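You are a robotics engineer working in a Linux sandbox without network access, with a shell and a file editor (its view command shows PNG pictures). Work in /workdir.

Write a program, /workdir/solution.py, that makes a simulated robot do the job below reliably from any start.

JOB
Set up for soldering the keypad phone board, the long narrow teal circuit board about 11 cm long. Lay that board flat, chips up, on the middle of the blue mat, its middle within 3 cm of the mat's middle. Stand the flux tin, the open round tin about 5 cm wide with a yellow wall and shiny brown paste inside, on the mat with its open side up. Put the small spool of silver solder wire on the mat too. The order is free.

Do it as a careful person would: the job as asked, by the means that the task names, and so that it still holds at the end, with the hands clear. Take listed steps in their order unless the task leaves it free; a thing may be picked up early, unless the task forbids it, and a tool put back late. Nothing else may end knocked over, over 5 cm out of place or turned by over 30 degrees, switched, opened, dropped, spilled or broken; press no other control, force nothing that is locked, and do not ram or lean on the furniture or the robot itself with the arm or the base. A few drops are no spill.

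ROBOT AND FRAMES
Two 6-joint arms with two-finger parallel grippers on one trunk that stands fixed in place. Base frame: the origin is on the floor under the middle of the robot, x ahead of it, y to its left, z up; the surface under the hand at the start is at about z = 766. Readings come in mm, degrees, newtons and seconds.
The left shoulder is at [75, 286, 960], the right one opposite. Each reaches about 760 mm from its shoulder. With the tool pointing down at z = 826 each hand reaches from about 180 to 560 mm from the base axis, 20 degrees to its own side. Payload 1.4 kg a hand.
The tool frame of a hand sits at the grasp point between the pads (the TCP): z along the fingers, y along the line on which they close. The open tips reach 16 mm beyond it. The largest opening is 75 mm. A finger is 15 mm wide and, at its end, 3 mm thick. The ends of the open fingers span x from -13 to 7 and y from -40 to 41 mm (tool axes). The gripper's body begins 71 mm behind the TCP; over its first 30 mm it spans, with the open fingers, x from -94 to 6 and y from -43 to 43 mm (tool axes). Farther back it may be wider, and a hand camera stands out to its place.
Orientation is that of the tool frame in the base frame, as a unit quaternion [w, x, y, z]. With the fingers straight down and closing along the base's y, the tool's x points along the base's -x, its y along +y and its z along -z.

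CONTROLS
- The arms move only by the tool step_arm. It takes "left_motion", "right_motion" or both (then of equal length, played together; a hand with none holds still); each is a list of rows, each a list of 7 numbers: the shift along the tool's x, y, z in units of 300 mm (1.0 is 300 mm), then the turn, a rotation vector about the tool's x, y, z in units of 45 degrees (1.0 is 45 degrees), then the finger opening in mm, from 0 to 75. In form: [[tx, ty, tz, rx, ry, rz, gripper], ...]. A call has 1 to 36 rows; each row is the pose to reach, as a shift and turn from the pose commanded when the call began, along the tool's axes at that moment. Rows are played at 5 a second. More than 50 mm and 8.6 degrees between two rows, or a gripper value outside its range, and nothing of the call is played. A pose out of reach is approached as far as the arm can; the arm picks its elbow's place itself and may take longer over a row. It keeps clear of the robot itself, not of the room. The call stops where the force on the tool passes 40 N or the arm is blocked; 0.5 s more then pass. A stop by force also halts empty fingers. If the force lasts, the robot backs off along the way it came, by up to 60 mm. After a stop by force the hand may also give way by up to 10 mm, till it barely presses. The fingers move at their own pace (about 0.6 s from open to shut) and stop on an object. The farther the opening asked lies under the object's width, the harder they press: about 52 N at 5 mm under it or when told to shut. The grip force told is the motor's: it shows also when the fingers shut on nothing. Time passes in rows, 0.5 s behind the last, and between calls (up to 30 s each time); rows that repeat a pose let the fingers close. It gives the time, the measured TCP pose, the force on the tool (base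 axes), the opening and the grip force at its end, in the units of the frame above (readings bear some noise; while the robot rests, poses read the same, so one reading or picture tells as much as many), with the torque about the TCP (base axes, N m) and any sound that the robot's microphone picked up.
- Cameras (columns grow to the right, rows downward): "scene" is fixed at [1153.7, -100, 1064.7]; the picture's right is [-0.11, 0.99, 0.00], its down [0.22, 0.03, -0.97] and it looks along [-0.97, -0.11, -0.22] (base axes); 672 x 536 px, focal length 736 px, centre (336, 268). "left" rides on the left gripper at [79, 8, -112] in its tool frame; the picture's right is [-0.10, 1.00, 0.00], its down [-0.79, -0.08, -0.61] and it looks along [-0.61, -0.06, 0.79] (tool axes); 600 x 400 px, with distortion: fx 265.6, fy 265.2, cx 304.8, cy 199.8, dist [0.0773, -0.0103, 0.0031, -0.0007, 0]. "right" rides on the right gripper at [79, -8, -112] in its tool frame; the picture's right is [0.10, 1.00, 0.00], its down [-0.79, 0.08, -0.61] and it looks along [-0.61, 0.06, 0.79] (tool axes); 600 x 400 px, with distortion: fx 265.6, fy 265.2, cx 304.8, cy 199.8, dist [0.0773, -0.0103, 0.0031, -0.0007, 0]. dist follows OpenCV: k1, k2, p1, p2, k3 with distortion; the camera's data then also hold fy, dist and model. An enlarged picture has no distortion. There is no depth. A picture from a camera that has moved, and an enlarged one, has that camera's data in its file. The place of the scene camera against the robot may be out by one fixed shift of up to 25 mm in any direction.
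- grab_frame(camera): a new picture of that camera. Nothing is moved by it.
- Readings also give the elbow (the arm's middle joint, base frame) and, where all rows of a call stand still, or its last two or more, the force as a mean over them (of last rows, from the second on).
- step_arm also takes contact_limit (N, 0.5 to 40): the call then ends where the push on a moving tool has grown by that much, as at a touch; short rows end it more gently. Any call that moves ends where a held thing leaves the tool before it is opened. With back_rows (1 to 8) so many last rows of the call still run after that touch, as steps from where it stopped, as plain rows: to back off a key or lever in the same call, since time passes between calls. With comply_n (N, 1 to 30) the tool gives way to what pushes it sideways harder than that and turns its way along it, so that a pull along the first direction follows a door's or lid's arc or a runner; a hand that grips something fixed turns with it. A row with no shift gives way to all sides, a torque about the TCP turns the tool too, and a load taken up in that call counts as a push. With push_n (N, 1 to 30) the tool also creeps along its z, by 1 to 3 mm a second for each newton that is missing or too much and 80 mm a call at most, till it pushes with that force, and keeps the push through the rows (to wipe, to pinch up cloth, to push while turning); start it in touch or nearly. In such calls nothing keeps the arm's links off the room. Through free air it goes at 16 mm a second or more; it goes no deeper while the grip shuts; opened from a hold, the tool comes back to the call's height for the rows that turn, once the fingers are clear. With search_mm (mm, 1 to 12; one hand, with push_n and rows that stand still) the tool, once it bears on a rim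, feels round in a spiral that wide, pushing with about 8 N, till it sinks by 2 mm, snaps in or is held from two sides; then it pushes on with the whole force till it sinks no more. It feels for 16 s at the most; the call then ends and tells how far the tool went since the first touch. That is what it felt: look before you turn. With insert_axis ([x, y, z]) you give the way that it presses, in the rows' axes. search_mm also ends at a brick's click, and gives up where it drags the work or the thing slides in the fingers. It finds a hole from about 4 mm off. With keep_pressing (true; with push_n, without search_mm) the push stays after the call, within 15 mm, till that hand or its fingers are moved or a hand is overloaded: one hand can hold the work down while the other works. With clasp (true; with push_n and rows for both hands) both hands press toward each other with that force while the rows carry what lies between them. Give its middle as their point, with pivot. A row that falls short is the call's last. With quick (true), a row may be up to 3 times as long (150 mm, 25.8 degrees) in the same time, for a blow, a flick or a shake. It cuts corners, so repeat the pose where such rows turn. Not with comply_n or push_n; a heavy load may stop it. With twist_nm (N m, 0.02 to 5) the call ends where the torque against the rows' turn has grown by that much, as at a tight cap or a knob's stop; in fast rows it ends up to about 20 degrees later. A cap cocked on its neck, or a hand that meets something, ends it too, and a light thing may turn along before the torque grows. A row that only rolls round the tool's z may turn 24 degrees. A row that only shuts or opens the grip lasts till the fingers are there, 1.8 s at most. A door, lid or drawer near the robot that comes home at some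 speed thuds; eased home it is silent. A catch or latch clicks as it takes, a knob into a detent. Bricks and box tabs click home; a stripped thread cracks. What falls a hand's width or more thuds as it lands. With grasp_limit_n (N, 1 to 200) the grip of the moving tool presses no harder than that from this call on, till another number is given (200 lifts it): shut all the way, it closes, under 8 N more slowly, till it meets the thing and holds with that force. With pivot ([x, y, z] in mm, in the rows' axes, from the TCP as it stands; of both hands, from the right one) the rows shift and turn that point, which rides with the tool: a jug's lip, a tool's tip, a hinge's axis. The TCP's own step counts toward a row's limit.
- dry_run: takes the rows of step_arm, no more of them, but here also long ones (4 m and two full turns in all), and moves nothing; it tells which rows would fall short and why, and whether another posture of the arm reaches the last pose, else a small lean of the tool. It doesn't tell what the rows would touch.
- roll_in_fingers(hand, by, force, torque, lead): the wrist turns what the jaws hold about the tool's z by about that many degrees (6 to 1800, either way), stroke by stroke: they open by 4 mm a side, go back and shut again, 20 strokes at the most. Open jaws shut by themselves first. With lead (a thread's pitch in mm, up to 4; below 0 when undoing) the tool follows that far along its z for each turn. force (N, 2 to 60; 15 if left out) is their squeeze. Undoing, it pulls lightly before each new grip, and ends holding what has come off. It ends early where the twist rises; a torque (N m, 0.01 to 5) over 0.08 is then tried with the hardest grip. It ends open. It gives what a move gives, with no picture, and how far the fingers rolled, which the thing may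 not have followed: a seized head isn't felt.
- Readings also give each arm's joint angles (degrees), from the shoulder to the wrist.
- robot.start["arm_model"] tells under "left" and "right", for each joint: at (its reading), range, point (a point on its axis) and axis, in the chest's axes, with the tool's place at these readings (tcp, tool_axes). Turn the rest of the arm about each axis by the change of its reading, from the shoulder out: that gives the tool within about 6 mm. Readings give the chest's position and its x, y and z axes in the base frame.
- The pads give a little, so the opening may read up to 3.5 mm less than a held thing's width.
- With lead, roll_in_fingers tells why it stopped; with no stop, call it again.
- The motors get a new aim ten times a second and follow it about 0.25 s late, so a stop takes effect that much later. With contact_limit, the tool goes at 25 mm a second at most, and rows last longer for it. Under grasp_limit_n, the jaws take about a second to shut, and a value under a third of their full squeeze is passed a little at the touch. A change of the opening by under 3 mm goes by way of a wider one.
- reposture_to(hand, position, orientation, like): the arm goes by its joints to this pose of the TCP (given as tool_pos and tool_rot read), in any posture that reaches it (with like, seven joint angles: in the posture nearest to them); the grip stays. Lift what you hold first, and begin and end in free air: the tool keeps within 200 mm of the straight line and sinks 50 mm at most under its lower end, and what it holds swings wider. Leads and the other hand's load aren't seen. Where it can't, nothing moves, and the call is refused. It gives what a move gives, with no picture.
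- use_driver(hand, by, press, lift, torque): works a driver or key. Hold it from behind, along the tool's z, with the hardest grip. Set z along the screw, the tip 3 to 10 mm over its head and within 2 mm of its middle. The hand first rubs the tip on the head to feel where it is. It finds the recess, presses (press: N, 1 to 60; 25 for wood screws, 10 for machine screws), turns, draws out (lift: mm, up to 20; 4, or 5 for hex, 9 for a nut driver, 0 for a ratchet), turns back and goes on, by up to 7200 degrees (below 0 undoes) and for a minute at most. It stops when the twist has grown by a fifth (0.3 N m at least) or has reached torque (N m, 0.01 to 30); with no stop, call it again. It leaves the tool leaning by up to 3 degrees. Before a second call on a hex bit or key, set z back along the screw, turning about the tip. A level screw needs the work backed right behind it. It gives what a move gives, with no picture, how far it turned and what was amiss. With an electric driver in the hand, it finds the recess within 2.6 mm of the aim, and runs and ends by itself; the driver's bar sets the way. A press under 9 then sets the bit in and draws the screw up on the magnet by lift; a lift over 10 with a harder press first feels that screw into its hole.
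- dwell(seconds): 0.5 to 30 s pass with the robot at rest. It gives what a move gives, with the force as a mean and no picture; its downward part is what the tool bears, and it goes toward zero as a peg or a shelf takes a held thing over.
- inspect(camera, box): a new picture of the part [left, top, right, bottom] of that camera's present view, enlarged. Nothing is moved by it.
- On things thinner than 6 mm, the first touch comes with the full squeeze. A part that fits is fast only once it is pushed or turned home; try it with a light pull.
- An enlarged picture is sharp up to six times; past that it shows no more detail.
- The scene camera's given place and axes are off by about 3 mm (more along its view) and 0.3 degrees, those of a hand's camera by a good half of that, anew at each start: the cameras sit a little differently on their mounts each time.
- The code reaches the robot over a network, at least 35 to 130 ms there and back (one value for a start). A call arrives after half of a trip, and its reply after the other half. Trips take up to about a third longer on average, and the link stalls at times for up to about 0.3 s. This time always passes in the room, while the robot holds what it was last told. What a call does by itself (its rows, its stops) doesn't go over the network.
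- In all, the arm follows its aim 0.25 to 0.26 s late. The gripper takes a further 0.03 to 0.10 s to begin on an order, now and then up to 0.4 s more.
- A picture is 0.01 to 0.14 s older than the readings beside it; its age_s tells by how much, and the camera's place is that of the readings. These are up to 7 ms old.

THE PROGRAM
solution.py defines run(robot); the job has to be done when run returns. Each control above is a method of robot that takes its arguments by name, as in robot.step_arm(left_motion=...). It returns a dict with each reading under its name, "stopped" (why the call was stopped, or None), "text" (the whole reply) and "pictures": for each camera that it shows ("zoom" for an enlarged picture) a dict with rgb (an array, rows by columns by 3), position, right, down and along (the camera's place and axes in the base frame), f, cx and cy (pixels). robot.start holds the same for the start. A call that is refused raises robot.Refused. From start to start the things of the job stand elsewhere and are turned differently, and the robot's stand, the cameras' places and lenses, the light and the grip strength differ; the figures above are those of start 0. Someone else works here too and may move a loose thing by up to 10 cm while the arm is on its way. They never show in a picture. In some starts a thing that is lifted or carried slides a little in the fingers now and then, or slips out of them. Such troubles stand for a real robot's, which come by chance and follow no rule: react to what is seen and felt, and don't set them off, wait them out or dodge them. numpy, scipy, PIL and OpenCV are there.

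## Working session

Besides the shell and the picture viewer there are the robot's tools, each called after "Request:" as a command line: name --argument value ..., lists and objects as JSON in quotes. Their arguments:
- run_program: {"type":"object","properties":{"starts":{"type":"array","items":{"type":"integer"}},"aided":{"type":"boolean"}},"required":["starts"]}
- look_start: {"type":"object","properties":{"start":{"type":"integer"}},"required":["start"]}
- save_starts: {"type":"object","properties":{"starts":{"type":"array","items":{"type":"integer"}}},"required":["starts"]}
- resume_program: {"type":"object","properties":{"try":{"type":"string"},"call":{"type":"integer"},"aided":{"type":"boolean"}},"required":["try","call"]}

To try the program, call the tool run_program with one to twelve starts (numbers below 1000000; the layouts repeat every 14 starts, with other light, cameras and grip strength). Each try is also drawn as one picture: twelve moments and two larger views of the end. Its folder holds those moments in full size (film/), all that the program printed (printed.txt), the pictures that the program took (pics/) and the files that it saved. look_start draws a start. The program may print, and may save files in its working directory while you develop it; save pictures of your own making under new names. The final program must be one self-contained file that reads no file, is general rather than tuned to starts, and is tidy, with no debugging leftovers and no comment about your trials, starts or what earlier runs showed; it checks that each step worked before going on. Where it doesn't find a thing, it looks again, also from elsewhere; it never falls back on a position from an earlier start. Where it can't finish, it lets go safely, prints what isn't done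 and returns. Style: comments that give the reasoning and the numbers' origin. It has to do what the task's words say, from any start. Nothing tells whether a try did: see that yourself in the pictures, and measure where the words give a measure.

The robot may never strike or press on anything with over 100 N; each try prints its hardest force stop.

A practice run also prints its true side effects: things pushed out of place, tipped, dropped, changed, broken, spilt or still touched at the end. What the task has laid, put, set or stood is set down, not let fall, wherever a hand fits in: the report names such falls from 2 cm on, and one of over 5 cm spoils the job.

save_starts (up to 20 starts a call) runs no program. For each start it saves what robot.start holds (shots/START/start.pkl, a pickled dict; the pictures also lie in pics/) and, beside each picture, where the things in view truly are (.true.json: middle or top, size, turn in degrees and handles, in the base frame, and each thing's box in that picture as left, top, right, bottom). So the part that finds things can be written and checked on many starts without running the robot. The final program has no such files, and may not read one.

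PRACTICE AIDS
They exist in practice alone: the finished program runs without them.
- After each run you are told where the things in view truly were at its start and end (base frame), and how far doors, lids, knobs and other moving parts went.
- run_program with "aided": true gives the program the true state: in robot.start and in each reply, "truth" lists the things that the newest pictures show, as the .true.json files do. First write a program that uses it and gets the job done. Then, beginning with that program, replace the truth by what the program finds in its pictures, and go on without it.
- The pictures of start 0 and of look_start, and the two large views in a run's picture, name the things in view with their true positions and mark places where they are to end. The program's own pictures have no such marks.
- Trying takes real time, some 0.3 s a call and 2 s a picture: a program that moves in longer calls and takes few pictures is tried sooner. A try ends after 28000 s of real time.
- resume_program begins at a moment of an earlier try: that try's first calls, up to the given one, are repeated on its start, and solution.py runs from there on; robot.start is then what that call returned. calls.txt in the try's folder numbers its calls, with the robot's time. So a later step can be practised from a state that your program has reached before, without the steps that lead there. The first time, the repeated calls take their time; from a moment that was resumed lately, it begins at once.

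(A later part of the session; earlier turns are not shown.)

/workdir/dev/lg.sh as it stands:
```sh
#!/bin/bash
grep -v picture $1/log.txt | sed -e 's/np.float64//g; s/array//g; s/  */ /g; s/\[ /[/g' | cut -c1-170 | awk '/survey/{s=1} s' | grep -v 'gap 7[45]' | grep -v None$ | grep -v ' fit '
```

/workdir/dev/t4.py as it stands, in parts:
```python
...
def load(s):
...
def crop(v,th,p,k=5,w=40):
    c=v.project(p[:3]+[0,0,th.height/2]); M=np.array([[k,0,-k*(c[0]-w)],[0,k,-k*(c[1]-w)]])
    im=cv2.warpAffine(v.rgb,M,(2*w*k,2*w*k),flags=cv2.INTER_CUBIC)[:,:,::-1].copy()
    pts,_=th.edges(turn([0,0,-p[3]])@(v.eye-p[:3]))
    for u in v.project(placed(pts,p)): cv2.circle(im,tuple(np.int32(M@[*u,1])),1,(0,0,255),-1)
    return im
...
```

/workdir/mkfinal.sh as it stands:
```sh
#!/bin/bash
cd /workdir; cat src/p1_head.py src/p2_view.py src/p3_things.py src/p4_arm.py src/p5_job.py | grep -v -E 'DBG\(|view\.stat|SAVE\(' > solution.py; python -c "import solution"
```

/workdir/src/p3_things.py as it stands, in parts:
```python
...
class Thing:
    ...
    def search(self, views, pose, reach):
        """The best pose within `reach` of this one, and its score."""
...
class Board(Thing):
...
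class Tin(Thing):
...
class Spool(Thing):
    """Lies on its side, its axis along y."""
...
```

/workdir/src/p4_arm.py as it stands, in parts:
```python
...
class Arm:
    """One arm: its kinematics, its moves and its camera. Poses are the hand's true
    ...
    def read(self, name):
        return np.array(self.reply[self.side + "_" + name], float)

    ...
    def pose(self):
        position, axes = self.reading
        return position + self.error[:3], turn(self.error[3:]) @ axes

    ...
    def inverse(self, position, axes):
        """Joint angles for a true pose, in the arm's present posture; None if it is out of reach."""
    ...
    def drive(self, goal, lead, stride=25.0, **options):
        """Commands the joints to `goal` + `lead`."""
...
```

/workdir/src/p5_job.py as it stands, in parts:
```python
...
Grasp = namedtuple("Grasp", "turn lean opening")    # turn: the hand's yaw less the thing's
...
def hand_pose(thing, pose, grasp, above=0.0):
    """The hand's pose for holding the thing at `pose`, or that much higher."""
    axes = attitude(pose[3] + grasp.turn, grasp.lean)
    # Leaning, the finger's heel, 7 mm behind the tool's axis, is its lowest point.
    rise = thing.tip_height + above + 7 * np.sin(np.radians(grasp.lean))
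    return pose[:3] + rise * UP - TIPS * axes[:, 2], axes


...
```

View /workdir/runs/015_start15410/film.png

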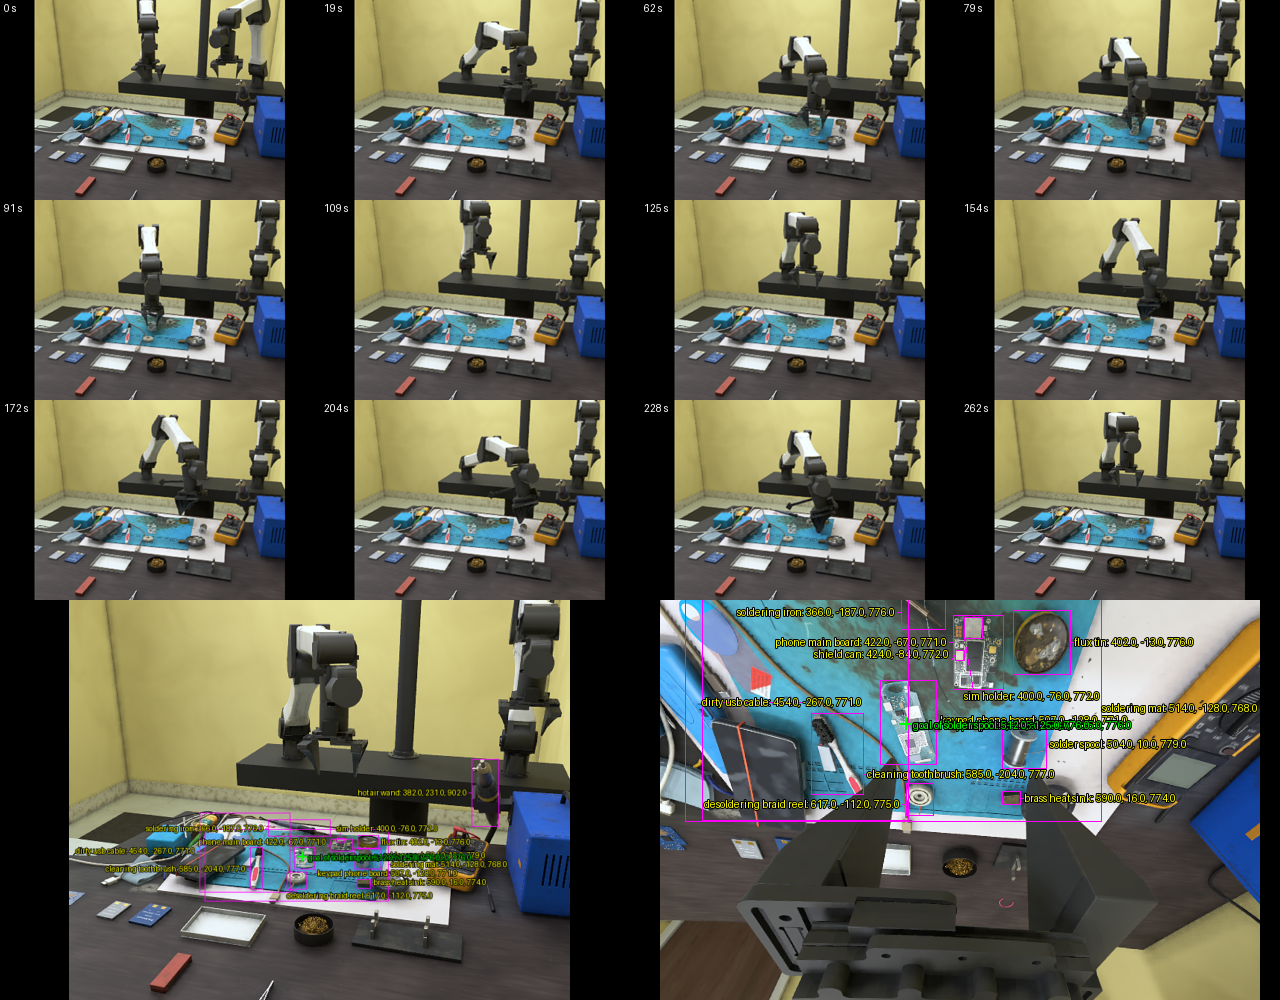

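```bash
cd /workdir; grep -v picture runs/015_start15410/log.txt | sed -e 's/np.float64//g; s/array//g; s/  */ /g; s/\[ /[/g' | awk '/plan solder/{s=1} s' | cut -c1-220
```

```text
 48 plan solder spool (([466.3, 87.6, 766.5, 90.3]), Grasp(turn=0, lean=21, opening=61.0), ([498.9, -1. , 770. , 90.3]), (11.0), (37.5906982421875))
 48 play 20 [-18.5 141.6 132.5] -> [466.9 80.6 837.9] F 0.5 gap 61.2 q [41.8 67.7 31.4 63.5 75.8 -45.9] Fv [-0.4 0.3 0.5] lead [0.2 0.9 -0.4 0. -0.7 -0.4] 
 49 look False (0, 0) [-3.4 0.6 -1.7 -1.3 2.8 0.7] [464.8 91. 766. 92.6] 0.37
 49 play 5 [3.7 4. 17.9] -> [465.7 81.5 819.7] F 0.8 gap 61.2 q [42.1 69.3 32.3 61.9 74.7 -48.2] Fv [-0.5 -0.2 0.8] lead [0.2 0.7 0. -0.2 -0.4 -0.2] 
 49 look True (17, 22) [-2.4 -7.1 -6.9 -1.9 2. 0.2] [466.7 87.6 766. 89.1] 0.54
 49 play 9 [8.4 -0.8 27. ] -> [467.1 82.3 790. ] F 1.6 gap 61.2 q [42.2 70.6 35.3 56.4 75.1 -44.9] Fv [0.8 1.1 1.6] lead [0.3 0.7 0.7 -0.5 0. 0.4] 
 49 play 4 [0. 0. 0.] -> [467.1 81.9 784.4] F 1.0 gap 38.4 q [42.3 71.1 35.7 55.8 75.2 -44.8] Fv [4.9 5.1 1. ] lead [0.2 0.2 0.2 0.1 -0.1 0.3] 
 49 play 7 [-14.5 -2.9 -27.1] -> [465.1 81. 802.2] F -0.8 gap 38.4 q [42.3 70.4 33. 59.4 75.1 -44.8] Fv [-1.1 -0.5 -0.8] lead [0.1 -0.8 -0.3 -0. -0.5 0.3] 
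 49 play 6 [22.4 -11.3 -8.3] -> [474.2 57.7 799.1] F -1.2 gap 38.4 q [39.8 67.1 40.1 56.7 74.4 -47.3] Fv [4.8 4.4 -1.2] lead [-0.1 -1.5 0.6 -0.7 -0.9 -0.3] 
 49 play 6 [17.2 -9.1 -11.8] -> [482.1 37.8 802.5] F -0.4 gap 38.4 q [37.4 63.7 46. 54.4 73. -50.1] Fv [6. 5.4 -0.4] lead [-0.2 -1.6 0.9 -0.9 -0.6 -0.3] 
 49 play 7 [20.4 -8.9 -9.6] -> [490.3 15.3 804.3] F -0.9 gap 38.4 q [34.9 60.4 52. 51.9 72.3 -52.9] Fv [5.3 5.3 -0.9] lead [-0.1 -0.4 -0.9 0.4 -0.4 -0.2] 
 49 play 6 [22.3 -6.6 -8.2] -> [497.8 -8.3 805.5] F -1.9 gap 38.4 q [32.3 59.6 53.1 53.3 71.9 -55.6] Fv [-0.6 0.5 -1.9] lead [-0.1 -0.5 -0. -0. -0.4 -0.3] 
 49 over (45, 50) [-4.7 -2.3 -6.1 -1.7 2.5 0.7]
 49 play 4 [5.7 -5.4 -1.3] -> [499.1 -7.9 804.4] F -1.2 gap 38.4 q [31.9 59. 54.8 51.6 72.4 -55.9] Fv [5. 3.1 -1.2] lead [-0.1 -0.7 0.1 -0.3 0.2 -0.3] 
 49 play 5 [7.8 5.8 18.5] -> [500.7 -6.5 800.5] F 0.3 gap 38.4 q [31.9 59.2 55.4 50.2 72.3 -55.9] Fv [0.4 0. 0.3] lead [-0.1 1.2 -0.1 0.2 -0.3 -0.3] 
 49 play 5 [1.5 2.3 2.6] -> [498.9 -7.3 794.9] F 0.3 gap 38.4 q [31.9 59.7 55.6 50.1 72.3 -55.9] Fv [1.1 0.9 0.3] lead [-0. 1.1 -0.3 0.5 -0.3 0.3] 
 49 play 6 [2.1 0.1 6.5] -> [498.9 -6.8 789.6] F 0.9 gap 38.4 q [32. 60.1 56.2 49.1 72.3 -55.9] Fv [-2.5 -1.1 0.9] lead [-0.1 1. 0.1 -0.1 -0.4 0.4] 
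 49 down -2.8 -0.3 0.9
 49 play 6 [2.1 0.3 4.8] -> [499.8 -6.6 786.7] F 3.4 gap 38.4 q [31.9 60.3 56.4 48.4 72.2 -55.5] Fv [4.2 2.9 3.4] lead [-0. 1.2 0.3 -0.1 -0.4 0.1] 
 49 down -5.7 1.8 3.4
 49 play 6 [2.2 0.9 4.5] -> [499.7 -6.3 786.3] F 4.7 gap 38.4 q [31.9 60.2 56.6 48.2 72.1 -55.6] Fv [4.5 2.3 4.7] lead [0.1 1.8 0.4 -0.4 -0.2 -0.4] 
 49 down -6.1 6.4 4.7
 49 play 6 [3.5 0.3 4. ] -> [499.5 -6.1 785.8] F 4.8 gap 38.4 q [31.9 60.4 56.4 48.4 72.2 -55.7] Fv [-4.5 -3.5 4.8] lead [0.1 2.1 0.7 -0.8 0.3 -0.6] 
 49 down -6.6 10.9 4.8
 49 play 4 [-11. -5.9 -18.4] -> [500. -6.7 787.2] F -1.0 gap 38.4 q [31.8 60.2 56.4 48.5 72.1 -55.7] Fv [0.5 0.5 -1. ] lead [0.1 0.2 0. -0.1 0.1 0. ] 
 49 play 4 [0. 0. 0.] -> [499.9 -6.4 787.3] F -0.3 gap 60.6 q [31.9 60.2 56.4 48.5 72.1 -55.7] Fv [-0.7 0.5 -0.3] lead [0. 0.2 0. -0.1 0.1 0. ] 
 49 play 4 [-1. -0. -1.5] -> [500.9 -5.5 789.4] F -0.4 gap 60.6 q [31.9 60.2 56. 48.6 72.1 -55.7] Fv [1.2 0.6 -0.4] lead [0. 0. 0.4 -0.1 0. 0. ] 
 49 play 9 [-23.5 -5.2 -50.9] -> [501.2 -5.9 836.2] F -2.1 gap 60.6 q [31.8 57.6 50.3 56.6 72.1 -55.8] Fv [-1.2 -0.4 -2.1] lead [0.1 -0.5 -0.7 0.7 0. 0.1] 
 49 play 22 [43.7 155.6 -205.1] -> [335.7 -123.7 1002.2] F 0.2 gap 74.4 q [28.7 19. 75.4 82. 89.9 29.3] Fv [3. 1.7 0.2] lead [-0.1 0.3 -0.7 0.9 0.2 0.4] 
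 49 play 8 [-40.8 -87.9 38. ] -> [375.7 -213.2 970.5] F -1.0 gap 74.4 q [13.1 19.9 81.5 75.5 88.8 14.1] Fv [-2.5 -0.6 -1. ] lead [0. 1.4 -0.6 0.2 -0.2 -0.3] 
 49 play 9 [-118.6 17.8 57.6] -> [496.6 -192.7 918.2] F -1.3 gap 74.4 q [12.6 47.3 49.8 75.2 89.8 13.5] Fv [-6.3 -0.8 -1.3] lead [0. 1.8 -1.6 0.9 0.5 -0.2] 
 49 play 10 [-0.8 144. 12. ] -> [500.5 -50.6 911.2] F -0.8 gap 74.4 q [29.6 52.2 43. 67.9 97.7 29. ] Fv [-5.5 -3.5 -0.8] lead [0.1 1.1 -0.2 0.5 0.1 0.6] 
 49 play 11 [55.8 119.6 -3.1] -> [450.4 68.4 900.1] F -1.9 gap 74.4 q [43.9 55.5 40.2 61.4 95.8 13.5] Fv [-5.4 -5.1 -1.9] lead [0.3 0.9 0.2 0.1 -0.6 -0.1] 
 49 play 8 [56.6 -6.7 -93.3] -> [379. 19.8 954.4] F 2.3 gap 74.4 q [44.4 40.8 52.8 73.2 94.9 23.9] Fv [4.9 5.1 2.3] lead [0.3 -0.3 0.1 0.9 -0.7 0.8] 
 49 play 9 [-22.2 -108.4 18.8] -> [435.1 -72.4 946.4] F -3.1 gap 74.4 q [29.4 44.3 48.6 79.7 91.8 25.6] Fv [-6.6 -3.2 -3.1] lead [-0.1 1.3 -0.7 0.5 -0.5 0.2] 
 55 fit keypad phone board [504.8 -121.6 770.5 20.6] 0.67 True
 55 fit flux tin [400.4 -6.9 770. 0. ] 0.84 True
 55 fit solder spool [502. 5. 771. 90.3] 0.64 True
 55 stayed keypad phone board 0.49
 55 stayed flux tin 0.79
 55 stayed solder spool 0.52
 55 survey [507.3 -121.2] [-2.4 0.6 -1.5 -1.3 2.7 0.8] [([504.8, -121.6, 770.5, 20.6]), ([400.4, -6.9, 770. , 0. ]), ([502. , 5. , 771. , 90.3])]
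```

```bash
cd /workdir; cat > solution.py <<'E'
def run(robot):
    print(robot.start["text"][:2500])
E
```

```text
(no output)
```

Request:
resume_program --try "runs/014_start15410" --call 102

```text
start 15410: the program ran to its end; ended at 208 s after 0 calls; force stops 0; side effects: none; picture: runs/016_start15410/film.png
truly, at the start (base frame, mm): keypad phone board middle [501.0, -28.0, 771.0], turned -90.0 degrees; soldering mat middle [514.0, -128.0, 768.0], turned -83.0 degrees; flux tin middle [389.0, 60.0, 772.0], turned 152.0 degrees; solder spool middle [469.0, 93.0, 781.0], turned -90.0 degrees; hot air wand middle [382.0, 231.0, 902.0], turned -96.0 degrees; soldering iron middle [367.0, -187.0, 776.0], turned -23.0 degrees; red test plug middle [381.0, 182.0, 811.0], turned -99.0 degrees; black test plug middle [371.0, 192.0, 805.0], turned -99.0 degrees; iron temperature knob middle [351.0, 312.0, 849.0], turned to 0.0 degrees (shut -120.0, open 120.0); sim holder middle [400.0, -76.0, 772.0], turned -83.0 degrees; shield can middle [424.0, -84.0, 772.0], turned -83.0 degrees; meter range dial middle [424.0, 193.0, 802.0], turned to -0.0 degrees (shut -120.0, open 120.0); phone main board middle [422.0, -68.0, 771.0], turned -83.0 degrees; dirty usb cable middle [453.0, -267.0, 771.0]; meter max button middle [458.0, 162.0, 802.0], slid to -0.0 (shut 0.0, open 2.0); round opening pick middle [445.0, -300.0, 770.0], turned -90.0 degrees
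truly, at the end (base frame, mm): keypad phone board middle [504.0, -130.0, 771.0], turned -70.0 degrees; soldering mat middle [514.0, -128.0, 768.0], turned -83.0 degrees; flux tin middle [491.0, -5.0, 776.0], turned 152.0 degrees; solder spool middle [469.0, 93.0, 781.0], turned -90.0 degrees; meter max button middle [458.0, 162.0, 802.0], slid to -0.0 (shut 0.0, open 2.0); multimeter middle [457.0, 186.0, 781.0], turned -99.0 degrees; meter range dial middle [424.0, 193.0, 802.0], turned to -0.0 degrees (shut -120.0, open 120.0); red test plug middle [381.0, 182.0, 811.0], turned -99.0 degrees; speaker driver middle [589.0, 67.0, 778.0], turned -90.0 degrees; meter hold button middle [466.0, 213.0, 798.0], slid to -0.0 (shut 0.0, open 2.0); black test plug middle [371.0, 192.0, 805.0], turned -99.0 degrees; brass heat sink middle [590.0, 16.0, 774.0], turned -90.0 degrees; phone main board middle [422.0, -67.0, 771.0], turned -83.0 degrees; black test lead middle [415.0, 125.0, 661.0]; sim holder middle [400.0, -76.0, 772.0], turned -83.0 degrees; shield can middle [424.0, -84.0, 772.0], turned -83.0 degrees
truly, parts that move: iron temperature knob turns from -120 (shut) to 120 (open) degrees: 0 at the start, 0 to 0 on the way, 0 at the end; meter range dial turns from -120 (shut) to 120 (open) degrees: -0 at the start, -0 to -0 on the way, -0 at the end; meter max button slides from 0 (shut) to 2 (open) mm: -0 at the start, -0 to -0 on the way, -0 at the end; air flow knob turns from -120 (shut) to 120 (open) degrees: -120 at the start, -120 to -120 on the way, -120 at the end; hot air temperature knob turns from -120 (shut) to 120 (open) degrees: -120 at the start, -120 to -120 on the way, -120 at the end; iron switch slides from 0 (shut) to 12 (open) mm: -0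 at the start, -0 to -0 on the way, -0 at the end; hot air switch slides from 0 (shut) to 12 (open) mm: -0 at the start, -0 to -0 on the way, -0 at the end; uv torch button slides from 0 (shut) to 2 (open) mm: -0 at the start, -0 to -0 on the way, -0 at the end
time: 207.6
left_tool_pos: [178.0, 301.6, 1004.1]
left_tool_rot: [0.004, -0.002, 1.0, 0.004]
left_wrist_force: [0.4, 0.0, -0.4]
left_mean force: [0.15, 0.02, -0.09]
left_ft_torque: [0.03, -0.05, 0.03]
left_finger_gap: 74.8
left_finger_force: 0.1
left_joint angles: [-0.2, -24.2, 0.0, 117.9, 85.9, 90.4, 0.0]
left_elbow: [-28.7, 300.3, 1201.8]
right_tool_pos: [472.3, 96.4, 838.8]
right_tool_rot: [0.168, -0.689, 0.693, 0.128]
right_wrist_force: [-0.7, -0.6, -0.7]
right_mean force: [-0.8, -0.75, -1.32]
right_ft_torque: [0.02, -0.06, -0.02]
right_finger_gap: 60.9
right_finger_force: 0.1
right_joint angles: [42.5, 73.5, 0.0, 20.3, 67.0, 74.8, -44.6]
right_elbow: [262.3, -114.5, 1034.5]
right joints allow a turn about the tool's z of: [0.0, -70.0]
chest position: [0.0, -0.1, 960.2]
chest axes: [[1.0, 0.0, 0.0], [0.0, 1.0, 0.0], [0.0, 0.0, 1.0]]
```

Request:
resume_program --try "runs/014_start15410" --call 101

```text
start 15410: the program ran to its end; ended at 205 s after 0 calls; force stops 0; side effects: none; picture: runs/017_start15410/film.png
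truly, at the start (base frame, mm): keypad phone board middle [501.0, -28.0, 771.0], turned -90.0 degrees; soldering mat middle [514.0, -128.0, 768.0], turned -83.0 degrees; flux tin middle [389.0, 60.0, 772.0], turned 152.0 degrees; solder spool middle [469.0, 93.0, 781.0], turned -90.0 degrees; hot air wand middle [382.0, 231.0, 902.0], turned -96.0 degrees; soldering iron middle [367.0, -187.0, 776.0], turned -23.0 degrees; red test plug middle [381.0, 182.0, 811.0], turned -99.0 degrees; black test plug middle [371.0, 192.0, 805.0], turned -99.0 degrees; iron temperature knob middle [351.0, 312.0, 849.0], turned to 0.0 degrees (shut -120.0, open 120.0); sim holder middle [400.0, -76.0, 772.0], turned -83.0 degrees; shield can middle [424.0, -84.0, 772.0], turned -83.0 degrees; meter range dial middle [424.0, 193.0, 802.0], turned to -0.0 degrees (shut -120.0, open 120.0); phone main board middle [422.0, -68.0, 771.0], turned -83.0 degrees; dirty usb cable middle [453.0, -267.0, 771.0]; meter max button middle [458.0, 162.0, 802.0], slid to -0.0 (shut 0.0, open 2.0); round opening pick middle [445.0, -300.0, 770.0], turned -90.0 degrees
truly, at the end (base frame, mm): keypad phone board middle [504.0, -130.0, 771.0], turned -70.0 degrees; soldering mat middle [514.0, -128.0, 768.0], turned -83.0 degrees; flux tin middle [491.0, -5.0, 776.0], turned 152.0 degrees; solder spool middle [469.0, 93.0, 781.0], turned -90.0 degrees; meter max button middle [458.0, 162.0, 802.0], slid to -0.0 (shut 0.0, open 2.0); multimeter middle [457.0, 186.0, 781.0], turned -99.0 degrees; speaker driver middle [589.0, 67.0, 778.0], turned -90.0 degrees; meter range dial middle [424.0, 193.0, 802.0], turned to -0.0 degrees (shut -120.0, open 120.0); meter hold button middle [466.0, 213.0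, 798.0], slid to -0.0 (shut 0.0, open 2.0); red test plug middle [381.0, 182.0, 811.0], turned -99.0 degrees; brass heat sink middle [590.0, 16.0, 774.0], turned -90.0 degrees; black test lead middle [415.0, 125.0, 661.0]; black test plug middle [371.0, 192.0, 805.0], turned -99.0 degrees; red test lead middle [426.0, 188.0, 680.0]; phone main board middle [422.0, -67.0, 771.0], turned -83.0 degrees; shield can middle [424.0, -84.0, 772.0], turned -83.0 degrees
truly, parts that move: iron temperature knob turns from -120 (shut) to 120 (open) degrees: 0 at the start, 0 to 0 on the way, 0 at the end; meter range dial turns from -120 (shut) to 120 (open) degrees: -0 at the start, -0 to -0 on the way, -0 at the end; meter max button slides from 0 (shut) to 2 (open) mm: -0 at the start, -0 to -0 on the way, -0 at the end; air flow knob turns from -120 (shut) to 120 (open) degrees: -120 at the start, -120 to -120 on the way, -120 at the end; hot air temperature knob turns from -120 (shut) to 120 (open) degrees: -120 at the start, -120 to -120 on the way, -120 at the end; iron switch slides from 0 (shut) to 12 (open) mm: -0 at the start, -0 to -0 on the way, -0 at the end; hot air switch slides from 0 (shut) to 12 (open) mm: -0 at the start, -0 to -0 on the way, -0 at the end; uv torch button slides from 0 (shut) to 2 (open) mm: -0 at the start, -0 to -0 on the way, -0 at the end
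time: 204.9
left_tool_pos: [178.0, 301.7, 1004.1]
left_tool_rot: [0.004, -0.002, 1.0, 0.004]
left_wrist_force: [0.3, 0.0, -0.4]
left_mean force: [0.17, -0.01, -0.07]
left_ft_torque: [0.03, -0.05, 0.03]
left_finger_gap: 74.8
left_finger_force: 0.1
left_joint angles: [-0.2, -24.2, 0.0, 117.9, 85.9, 90.4, 0.0]
left_elbow: [-28.7, 300.3, 1201.8]
right_tool_pos: [472.0, 95.3, 792.0]
right_tool_rot: [0.152, -0.687, 0.701, 0.115]
right_wrist_force: [-4.5, -4.7, 1.0]
right_mean force: [-4.79, -4.95, 0.45]
right_ft_torque: [0.07, 0.02, -0.04]
right_finger_gap: 60.9
right_finger_force: 0.1
right_joint angles: [42.9, 75.9, 0.0, 25.8, 60.8, 76.4, -43.9]
right_elbow: [263.3, -111.5, 1023.5]
right joints allow a turn about the tool's z of: [0.0, -70.0]
chest position: [0.0, -0.1, 960.2]
chest axes: [[1.0, 0.0, 0.0], [0.0, 1.0, 0.0], [0.0, 0.0, 1.0]]
```

Request:
resume_program --try "runs/014_start15410" --call 100

```text
start 15410: the program ran to its end; ended at 204 s after 0 calls; force stops 0; side effects: none; picture: runs/018_start15410/film.png
truly, at the start (base frame, mm): keypad phone board middle [501.0, -28.0, 771.0], turned -90.0 degrees; soldering mat middle [514.0, -128.0, 768.0], turned -83.0 degrees; flux tin middle [389.0, 60.0, 772.0], turned 152.0 degrees; solder spool middle [469.0, 93.0, 781.0], turned -90.0 degrees; hot air wand middle [382.0, 231.0, 902.0], turned -96.0 degrees; soldering iron middle [367.0, -187.0, 776.0], turned -23.0 degrees; red test plug middle [381.0, 182.0, 811.0], turned -99.0 degrees; black test plug middle [371.0, 192.0, 805.0], turned -99.0 degrees; iron temperature knob middle [351.0, 312.0, 849.0], turned to 0.0 degrees (shut -120.0, open 120.0); sim holder middle [400.0, -76.0, 772.0], turned -83.0 degrees; shield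 can middle [424.0, -84.0, 772.0], turned -83.0 degrees; meter range dial middle [424.0, 193.0, 802.0], turned to -0.0 degrees (shut -120.0, open 120.0); phone main board middle [422.0, -68.0, 771.0], turned -83.0 degrees; dirty usb cable middle [453.0, -267.0, 771.0]; meter max button middle [458.0, 162.0, 802.0], slid to -0.0 (shut 0.0, open 2.0); round opening pick middle [445.0, -300.0, 770.0], turned -90.0 degrees
truly, at the end (base frame, mm): keypad phone board middle [504.0, -130.0, 771.0], turned -70.0 degrees; soldering mat middle [514.0, -128.0, 768.0], turned -83.0 degrees; flux tin middle [491.0, -5.0, 776.0], turned 152.0 degrees; solder spool middle [469.0, 93.0, 781.0], turned -90.0 degrees; meter max button middle [458.0, 162.0, 802.0], slid to -0.0 (shut 0.0, open 2.0); multimeter middle [457.0, 186.0, 781.0], turned -99.0 degrees; speaker driver middle [589.0, 67.0, 778.0], turned -90.0 degrees; meter range dial middle [424.0, 193.0, 802.0], turned to -0.0 degrees (shut -120.0, open 120.0); meter hold button middle [466.0, 213.0, 798.0], slid to -0.0 (shut 0.0, open 2.0); brass heat sink middle [590.0, 16.0, 774.0], turned -90.0 degrees; red test plug middle [381.0, 182.0, 811.0], turned -99.0 degrees; black test lead middle [415.0, 125.0, 661.0]; black test plug middle [371.0, 192.0, 805.0], turned -99.0 degrees; red test lead middle [426.0, 188.0, 680.0]; phone main board middle [422.0, -67.0, 771.0], turned -83.0 degrees; shield can middle [424.0, -84.0, 772.0], turned -83.0 degrees
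truly, parts that move: iron temperature knob turns from -120 (shut) to 120 (open) degrees: 0 at the start, 0 to 0 on the way, 0 at the end; meter range dial turns from -120 (shut) to 120 (open) degrees: -0 at the start, -0 to -0 on the way, -0 at the end; meter max button slides from 0 (shut) to 2 (open) mm: -0 at the start, -0 to -0 on the way, -0 at the end; air flow knob turns from -120 (shut) to 120 (open) degrees: -120 at the start, -120 to -120 on the way, -120 at the end; hot air temperature knob turns from -120 (shut) to 120 (open) degrees: -120 at the start, -120 to -120 on the way, -120 at the end; iron switch slides from 0 (shut) to 12 (open) mm: -0 at the start, -0 to -0 on the way, -0 at the end; hot air switch slides from 0 (shut) to 12 (open) mm: -0 at the start, -0 to -0 on the way, -0 at the end; uv torch button slides from 0 (shut) to 2 (open) mm: -0 at the start, -0 to -0 on the way, -0 at the end
time: 203.5
left_tool_pos: [178.0, 301.7, 1004.1]
left_tool_rot: [0.004, -0.002, 1.0, 0.004]
left_wrist_force: [0.4, 0.0, -0.4]
left_mean force: [0.14, 0.02, -0.1]
left_ft_torque: [0.03, -0.05, 0.03]
left_finger_gap: 74.8
left_finger_force: 0.1
left_joint angles: [-0.2, -24.2, 0.0, 117.9, 85.9, 90.4, 0.0]
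left_elbow: [-28.7, 300.3, 1201.8]
right_tool_pos: [472.0, 95.3, 792.0]
right_tool_rot: [0.152, -0.687, 0.701, 0.115]
right_wrist_force: [-4.6, -4.9, 1.0]
right_mean force: [-3.86, -4.26, 1.06]
right_ft_torque: [0.07, 0.02, -0.04]
right_finger_gap: 60.9
right_finger_force: 0.1
right_joint angles: [42.9, 75.9, 0.0, 25.8, 60.8, 76.4, -43.9]
right_elbow: [263.3, -111.5, 1023.5]
right joints allow a turn about the tool's z of: [0.0, -70.0]
chest position: [0.0, -0.1, 960.2]
chest axes: [[1.0, 0.0, 0.0], [0.0, 1.0, 0.0], [0.0, 0.0, 1.0]]
```

Request:
resume_program --try "runs/014_start15410" --call 98

```text
start 15410: the program ran to its end; ended at 201 s after 0 calls; force stops 0; side effects: none; picture: runs/019_start15410/film.png
truly, at the start (base frame, mm): keypad phone board middle [501.0, -28.0, 771.0], turned -90.0 degrees; soldering mat middle [514.0, -128.0, 768.0], turned -83.0 degrees; flux tin middle [389.0, 60.0, 772.0], turned 152.0 degrees; solder spool middle [469.0, 93.0, 781.0], turned -90.0 degrees; hot air wand middle [382.0, 231.0, 902.0], turned -96.0 degrees; soldering iron middle [367.0, -187.0, 776.0], turned -23.0 degrees; red test plug middle [381.0, 182.0, 811.0], turned -99.0 degrees; black test plug middle [371.0, 192.0, 805.0], turned -99.0 degrees; iron temperature knob middle [351.0, 312.0, 849.0], turned to 0.0 degrees (shut -120.0, open 120.0); sim holder middle [400.0, -76.0, 772.0], turned -83.0 degrees; shield can middle [424.0, -84.0, 772.0], turned -83.0 degrees; meter range dial middle [424.0, 193.0, 802.0], turned to -0.0 degrees (shut -120.0, open 120.0); phone main board middle [422.0, -68.0, 771.0], turned -83.0 degrees; dirty usb cable middle [453.0, -267.0, 771.0]; meter max button middle [458.0, 162.0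, 802.0], slid to -0.0 (shut 0.0, open 2.0); round opening pick middle [445.0, -300.0, 770.0], turned -90.0 degrees
truly, at the end (base frame, mm): keypad phone board middle [504.0, -130.0, 771.0], turned -70.0 degrees; soldering mat middle [514.0, -128.0, 768.0], turned -83.0 degrees; flux tin middle [491.0, -5.0, 776.0], turned 152.0 degrees; solder spool middle [469.0, 93.0, 781.0], turned -90.0 degrees; meter max button middle [458.0, 162.0, 802.0], slid to -0.0 (shut 0.0, open 2.0); multimeter middle [457.0, 186.0, 781.0], turned -99.0 degrees; meter range dial middle [424.0, 193.0, 802.0], turned to -0.0 degrees (shut -120.0, open 120.0); speaker driver middle [589.0, 67.0, 778.0], turned -90.0 degrees; red test plug middle [381.0, 182.0, 811.0], turned -99.0 degrees; meter hold button middle [466.0, 213.0, 798.0], slid to -0.0 (shut 0.0, open 2.0); brass heat sink middle [590.0, 16.0, 774.0], turned -90.0 degrees; black test plug middle [371.0, 192.0, 805.0], turned -99.0 degrees; phone main board middle [422.0, -67.0, 771.0], turned -83.0 degrees; black test lead middle [415.0, 125.0, 661.0]; sim holder middle [400.0, -76.0, 772.0], turned -83.0 degrees; shield can middle [424.0, -84.0, 772.0], turned -83.0 degrees
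truly, parts that move: iron temperature knob turns from -120 (shut) to 120 (open) degrees: 0 at the start, 0 to 0 on the way, 0 at the end; meter range dial turns from -120 (shut) to 120 (open) degrees: -0 at the start, -0 to -0 on the way, -0 at the end; meter max button slides from 0 (shut) to 2 (open) mm: -0 at the start, -0 to -0 on the way, -0 at the end; air flow knob turns from -120 (shut) to 120 (open) degrees: -120 at the start, -120 to -120 on the way, -120 at the end; hot air temperature knob turns from -120 (shut) to 120 (open) degrees: -120 at the start, -120 to -120 on the way, -120 at the end; iron switch slides from 0 (shut) to 12 (open) mm: -0 at the start, -0 to -0 on the way, -0 at the end; hot air switch slides from 0 (shut) to 12 (open) mm: -0 at the start, -0 to -0 on the way, -0 at the end; uv torch button slides from 0 (shut) to 2 (open) mm: -0 at the start, -0 to -0 on the way, -0 at the end
time: 200.6
left_tool_pos: [178.0, 301.7, 1004.1]
left_tool_rot: [0.004, -0.002, 1.0, 0.004]
left_wrist_force: [0.4, 0.0, -0.4]
left_mean force: [0.14, 0.03, -0.1]
left_ft_torque: [0.03, -0.05, 0.03]
left_finger_gap: 74.8
left_finger_force: 0.1
left_joint angles: [-0.2, -24.2, 0.0, 117.9, 85.9, 90.4, 0.0]
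left_elbow: [-28.7, 300.3, 1201.8]
right_tool_pos: [469.6, 93.3, 822.7]
right_tool_rot: [0.153, -0.682, 0.705, 0.122]
right_wrist_force: [-1.6, -2.5, 0.5]
right_mean force: [-2.75, -3.72, -0.12]
right_ft_torque: [0.05, -0.01, 0.05]
right_finger_gap: 60.9
right_finger_force: 0.1
right_joint angles: [42.7, 75.0, 0.0, 20.7, 66.7, 75.8, -43.2]
right_elbow: [263.3, -113.5, 1027.5]
right joints allow a turn about the tool's z of: [0.0, -70.0]
chest position: [0.0, -0.1, 960.2]
chest axes: [[1.0, 0.0, 0.0], [0.0, 1.0, 0.0], [0.0, 0.0, 1.0]]
```

```bash
cd /workdir; ./mkfinal.sh; md5sum solution.py; ls runs | tail -6
```

```text
bc1b31adb7608d79910b2858717886b0  solution.py
014_start9801
015_start15410
016_start15410
017_start15410
018_start15410
019_start15410
```

```bash
cd /workdir; cat src/p1_head.py src/p2_view.py src/p3_things.py src/p4_arm.py | grep -v -E 'DBG\(|view\.stat|SAVE\(' > solution.py; cat >> solution.py <<'E'

def run(robot):
    arm = Arm(robot, "right"); arm.opening = 61
    np.set_printoptions(precision=1, suppress=True)
    def go(q, stride):
        q = np.array(q, float); way = np.sign(q - arm.joints) * (np.abs(q - arm.joints) > 0.1)
        try:
            arm.drive(q, way * Arm.DEAD_BAND, stride); s = ''
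        except Trouble as t:
            s = str(t)
        print('q', arm.joints, 'z', round(arm.pose[0][2]), 'F', arm.read('wrist_force'), s)
    for bend in (40, 30, 24, 20, 16):
        print('bend', bend)
        base = np.array([42.7, 66 - (bend - 20) * 0.5, bend, 66.7 - (bend - 20) * 0.5, 75.8, -43.2])
        go(base, 15)
        for d in ([0, 1, 5, -6, 0, 0], [0, 0, 0, 0, 0, 0], [0, 3, 0, -3, 0, 0], [0, -2, 4, 0, 0, 0]):
            go(base + d, 5)
E
```

```text
(no output)
```

Request:
resume_program --try "runs/014_start15410" --call 102

```text
start 15410: the program ran to its end; ended at 269 s after 25 calls; force stops 0; side effects: none; picture: runs/020_start15410/film.png
truly, at the start (base frame, mm): keypad phone board middle [501.0, -28.0, 771.0], turned -90.0 degrees; soldering mat middle [514.0, -128.0, 768.0], turned -83.0 degrees; flux tin middle [389.0, 60.0, 772.0], turned 152.0 degrees; solder spool middle [469.0, 93.0, 781.0], turned -90.0 degrees; hot air wand middle [382.0, 231.0, 902.0], turned -96.0 degrees; soldering iron middle [367.0, -187.0, 776.0], turned -23.0 degrees; red test plug middle [381.0, 182.0, 811.0], turned -99.0 degrees; black test plug middle [371.0, 192.0, 805.0], turned -99.0 degrees; iron temperature knob middle [351.0, 312.0, 849.0], turned to 0.0 degrees (shut -120.0, open 120.0); sim holder middle [400.0, -76.0, 772.0], turned -83.0 degrees; shield can middle [424.0, -84.0, 772.0], turned -83.0 degrees; meter range dial middle [424.0, 193.0, 802.0], turned to -0.0 degrees (shut -120.0, open 120.0); phone main board middle [422.0, -68.0, 771.0], turned -83.0 degrees; dirty usb cable middle [453.0, -267.0, 771.0]; meter max button middle [458.0, 162.0, 802.0], slid to -0.0 (shut 0.0, open 2.0); round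 opening pick middle [445.0, -300.0, 770.0], turned -90.0 degrees
truly, at the end (base frame, mm): keypad phone board middle [504.0, -130.0, 771.0], turned -70.0 degrees; soldering mat middle [514.0, -128.0, 768.0], turned -83.0 degrees; flux tin middle [491.0, -5.0, 776.0], turned 152.0 degrees; solder spool middle [469.0, 93.0, 781.0], turned -90.0 degrees; meter max button middle [458.0, 162.0, 802.0], slid to -0.0 (shut 0.0, open 2.0); meter range dial middle [424.0, 193.0, 802.0], turned to -0.0 degrees (shut -120.0, open 120.0); red test plug middle [381.0, 182.0, 811.0], turned -99.0 degrees; multimeter middle [457.0, 186.0, 781.0], turned -99.0 degrees; meter hold button middle [466.0, 213.0, 798.0], slid to -0.0 (shut 0.0, open 2.0); hot air wand middle [382.0, 231.0, 902.0], turned -96.0 degrees; speaker driver middle [589.0, 67.0, 778.0], turned -90.0 degrees; black test plug middle [371.0, 192.0, 805.0], turned -99.0 degrees; brass heat sink middle [590.0, 16.0, 774.0], turned -90.0 degrees; phone main board middle [422.0, -67.0, 771.0], turned -83.0 degrees; sim holder middle [400.0, -76.0, 772.0], turned -83.0 degrees; iron temperature knob middle [351.0, 312.0, 849.0], turned to 0.0 degrees (shut -120.0, open 120.0)
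truly, parts that move: iron temperature knob turns from -120 (shut) to 120 (open) degrees: 0 at the start, 0 to 0 on the way, 0 at the end; meter range dial turns from -120 (shut) to 120 (open) degrees: -0 at the start, -0 to -0 on the way, -0 at the end; meter max button slides from 0 (shut) to 2 (open) mm: -0 at the start, -0 to -0 on the way, -0 at the end; meter hold button slides from 0 (shut) to 2 (open) mm: -0 at the start, -0 to -0 on the way, -0 at the end
bend 40
q [ 42.6  55.3  39.7  56.7  75.3 -43.3] z 920 F [7.5 6.8 2.1] 
q [ 42.6  56.1  46.2  50.   75.4 -43.3] z 885 F [-4.  -4.3 -1.2] 
q [ 42.5  54.9  41.   55.6  75.3 -43.4] z 918 F [ 1.5  0.5 -2.5] 
q [ 42.6  57.7  40.3  53.4  75.3 -43.1] z 898 F [-3.7 -3.9  0.1] 
q [ 42.6  53.9  43.7  57.1  75.4 -43.2] z 910 F [-0.8 -0.5 -1.3] 
bend 30
q [ 42.6  60.9  30.2  61.6  75.4 -43.3] z 913 F [-7.6 -6.8 -3.3] 
q [ 42.6  62.5  34.3  56.1  75.4 -43.2] z 882 F [2.  2.5 1.1] 
q [ 42.5  60.3  31.3  60.9  75.3 -43.2] z 914 F [ 0.7  1.7 -1. ] 
q [ 42.6  64.3  28.1  60.   75.1 -43.2] z 894 F [-3.8 -4.7  0. ] 
q [ 42.6  58.6  35.1  61.7  75.2 -43.2] z 908 F [6.  5.3 0.6] 
bend 24
q [ 42.6  64.6  22.2  66.   75.3 -43.3] z 916 F [-6.1 -4.5 -0.2] 
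q [ 42.6  67.1  28.3  59.9  75.3 -43.2] z 865 F [ 4.7  5.1 -0.1] 
q [ 42.5  64.5  23.7  64.9  75.4 -43.3] z 911 F [8.3 7.  1. ] 
q [ 42.6  66.8  25.6  60.7  75.4 -43.2] z 883 F [-5.  -4.3 -0.3] 
q [ 42.6  62.1  29.   64.8  75.4 -43.3] z 904 F [ 0.7  0.6 -0.7] 
bend 20
q [ 42.7  65.9  21.6  65.8  75.4 -43.2] z 908 F [4.5 3.7 0.3] 
q [ 42.5  69.3  22.3  61.6  75.3 -43.2] z 876 F [3.  2.8 0.3] 
q [ 42.5  64.7  21.8  64.9  75.2 -43.3] z 919 F [ 3.5  3.8 -0.2] 
q [ 42.6  67.7  21.9  63.   75.3 -43.3] z 892 F [-6.  -4.9 -0.8] 
q [ 42.6  62.7  25.3  66.5  75.3 -43.2] z 916 F [-3.4 -2.2 -1.5] 
bend 16
q [ 42.6  66.5  20.   66.8  75.4 -43.3] z 909 F [-4.  -4.7 -0.8] 
q [ 42.6  71.   15.4  64.   75.4 -43.3] z 894 F [0.3 0.4 0.2] 
q [ 42.6  68.8  19.1  67.2  75.4 -43.3] z 891 F [ 0.4  0.3 -2.3] 
q [ 42.6  75.1  13.1  67.   75.4 -43.3] z 862 F [ 0.5  0.  -3.1] 
q [ 42.6  67.9  14.6  72.5  75.4 -43.3] z 917 F [ 1.2  1.8 -3. ]
```

```bash
cd /workdir; ./mkfinal.sh; md5sum solution.py
```

```text
bc1b31adb7608d79910b2858717886b0  solution.py
```

```bash
cd /workdir; ls dev | head -80; ls -d runs/*/views.pkl | wc -l; ls runs | tr '\n' ' '; nproc; grep -h '^ *[0-9]* plan' runs/*/log.txt | sed -e 's/np.float64//g; s/array//g; s/  */ /g; s/\[ /[/g' | tail -5 | cut -c1-200
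```

```text
B34.pkl
a2.py
c0.py
col.py
final_candidate1.py
kin.py
knock.png
lg.sh
meas.py
mkb.py
slam0.py
solution_debug_v3.py
src_v2
t1.py
t10.pkl
t10.py
t11.pkl
t11.py
t12.py
t13.py
t2.py
t3.py
t4.py
t5.py
t6.py
t7.py
t8.pkl
t8.py
t9.pkl
t9.py
tab.py
v1.py
x1.py
x2.py
x3.py
36
002_start0 003_start0 003_start4 003_start5 003_start7 004_start0 005_start0 006_start1 006_start11 006_start2 006_start3 006_start5 006_start6 007_start2 007_start5 008_start5 008_start6 009_start10 009_start5 009_start6 009_start7 009_start8 009_start9 010_start12 010_start13 010_start14 010_start15 010_start16 010_start17 010_start18 010_start19 011_start20 011_start21 011_start22 011_start23 011_start24 011_start25 011_start26 011_start27 011_start28 011_start29 012_start30 012_start33 012_start34 012_start35 013_start1400 013_start2103 013_start3505 013_start4906 013_start5607 013_start7008 013_start8411 014_start11202 014_start12604 014_start14009 014_start15410 014_start16812 014_start18213 014_start9801 015_start15410 016_start15410 017_start15410 018_start15410 019_start15410 020_start15410 2
 187 plan flux tin None
 187 plan solder spool None
 31 plan keypad phone board (([499.2, -22.7, 771. , 0.6]), Grasp(turn=0, lean=9, opening=59.0), ([505.8, -121.4, 770. , 20.6]), (11.0), (13.39689826965332))
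 40 plan flux tin (([386.4, 66.6, 766. , 0. ]), Grasp(turn=75, lean=9, opening=68.0), ([397.7, -7.4, 770. , 0. ]), (11.0), (10.0))
 48 plan solder spool (([466.3, 87.6, 766.5, 90.3]), Grasp(turn=0, lean=21, opening=61.0), ([498.9, -1. , 770. , 90.3]), (11.0), (37.5906982421875))
```

```bash
cd /workdir; cat dev/x3.py | head -60; cat > dev/elbow.py <<'E'
import sys, re, glob, pickle, numpy as np
sys.path.insert(0, '/workdir')
import solution as S
class R: pass
for d in sorted(glob.glob('/workdir/runs/01[0-2]*/')):
    try: start, L = pickle.load(open(d + 'views.pkl', 'rb'))
    except Exception: continue
    r = R(); r.start = start; arm = S.Arm(r, 'right')
    things = {t.name: t for t in (S.Board(), S.Tin(), S.Spool())}
    out = []
    for line in open(d + 'log.txt'):
        line = re.sub(r'np.float64|array', '', line)
        m = re.search(r'survey \[.*?\] \[(.*?)\]', line)
        if m: arm.error = np.array(m.group(1).split(), float)
        m = re.search(r'plan ([a-z ]+) \(', line)
        if m:
            n = [float(x) for x in re.findall(r'-?\d+\.?\d*', line[m.end():])]
            t = things[m.group(1)]; g = S.Grasp(*n[4:7])
            q = lambda p: min((lambda j: -1 if j is None else j[2])(arm.inverse(*S.hand_pose(t, np.array(p), g, a))) for a in (0, 50))
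            out.append('%s L%d %d>%d' % (t.name.split()[-1][0], g.lean, q(n[:4]), q(n[7:11])))
    print(d.split('/')[-2], ' | '.join(out))
E
python dev/elbow.py
```

```text
import pickle
def DBG(*a): pass
BAND=np.array([0.18,0.8,0.12,0.12,0.28,0.2])
def run(robot):
    L,A=Arm(robot,'left'),Arm(robot,'right')
    lp=L.pose[0]
    for p in ((lp[0]-20,lp[1],max(lp[2],1000)),(190,max(lp[1],120),1005),(180,300,1005)): L.move(np.array(p),attitude(0,0))
    lead=[np.zeros(6)]; LOG=[]
    def move(p,R,mode,stride):
        q,g=A.joints,A.inverse(p,R)
        way=np.sign(g-q)*(np.abs(g-q)>0.1)
        new={'none':lead[0],'max':np.where(way*lead[0]<BAND*np.abs(way),way*BAND,lead[0]),'abs':way*BAND}[mode]
        o,S,_=A.forward(q+lead[0]); n=int(np.clip(np.ceil(np.linalg.norm(p-A.pose[0])/stride),1,34)); rows=[]
        if stride<5: n=max(n,4)
        for s in np.minimum(np.arange(1,n+3)/n,1):
            a,Rr,_=A.forward(q+new+(g-q)*s); rows.append(np.r_[S.T@(a-o)/300,turn_of(S.T@Rr)/45])
        p0=A.pose[0]; A.play(rows); raw=g+new-A.joints; lead[0]=np.clip(raw,-BAND-.5,BAND+.5)
        LOG.append((mode,stride,p-p0,A.pose[0]-p,turn_of(A.pose[1]@R.T),raw,way))
    rng=np.random.default_rng(0)
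    p,R=np.array((420,50,880.)),attitude(30,28)
    move(p,R,'abs',12); LOG.clear()
    for mode,stride in (('none',8),('max',8),('abs',8),('max',2),('abs',2)):
        for k in range(26): move(p+rng.uniform(-1,1,3)*[4,4,12],R,mode,stride)
    pickle.dump(LOG,open('log.pkl','wb'))
    np.set_printoptions(precision=1,suppress=True)
    for i in range(5):
        E=LOG[26*i:26*i+26]; e=np.array([x[3] for x in E]); print(E[0][:2],np.sqrt((e**2).mean(0)),np.abs(e).max(0),np.array([x[4] for x in E]).std(0),np.array([x[5] for x in E]).mean(0)*10)
010_start12 b L0 51>67 | t L9 95>100 | s L9 51>63
010_start13 b L0 58>72 | t L9 87>98 | s L9 55>72
010_start14 b L0 48>66 | b L0 62>67 | t L9 76>69 | s L9 47>94
010_start15 b L0 33>61 | t L9 72>86 | s L12 30>57
010_start16 b L0 34>60 | t L9 67>86 | s L15 39>61
010_start17 b L6 36>56 | t L9 64>83 | s L15 32>52
010_start18 b L0 47>67 | t L9 74>90 | s L9 33>55
010_start19 b L12 35>62 | t L9 47>71 | s L18 30>48
011_start20 b L12 37>62 | t L9 36>32 | s L24 31>90
011_start21 b L9 40>70 | t L9 54>76 | s L24 39>60
011_start22 b L3 35>58 | t L9 84>88 | s L12 36>52
011_start23 b L0 63>77 | t L9 99>105 | s L9 59>74
011_start24 b L9 34>61 | t L9 57>75 | s L24 39>46
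011_start25 b L0 63>76 | t L9 99>103 | s L9 52>66
011_start26 b L0 51>66 | t L9 94>98 | s L9 50>64
011_start27 b L0 55>69 | t L9 85>97 | t L9 94>75 | s L9 53>99
011_start28 b L0 48>65 | t L9 75>67 | s L9 46>94
011_start29 b L0 35>62 | t L9 73>86 | s L15 40>61
012_start30 b L0 36>62 | b L0 42>63 | t L9 44>56 | s L9 51>86
012_start33 b L12 35>61 | b L9 40>54 | t L9 64>74 | s L15 37>33 | t L9 66>74
012_start34 b L12 36>63 | b L12 36>64 | t L9 52>73 | s L21 30>58 | s L24 44>65
012_start35 b L9 39>69 | t L9 54>76 | t L9 61>74 | s L21 31>62
```

```bash
cd /workdir; python - <<'E'
from PIL import Image, ImageDraw
d='runs/014_start15410/'
W=Image.new('RGB',(1350,300*2+330))
for k,n in enumerate(('09_246s','10_273s','11_314s')):
    W.paste(Image.open(d+'film/%s.png'%n).convert('RGB').crop((280,170,505,335)).resize((450,330),Image.LANCZOS),(450*k,0))
for k,n in enumerate(('128','135','142','146','165','191')):
    im=Image.open(d+'pics/%s_right.png'%n).convert('RGB').resize((450,300)); ImageDraw.Draw(im).text((5,5),n,fill='red')
    W.paste(im,(450*(k%3),330+300*(k//3)))
W.save('dev/knock2.png')
E
cat > solution.py <<'E'
def run(robot):
    print(robot.start["right_tool_pos"], robot.start["right_finger_gap"])
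E
```

```text
(no output)
```

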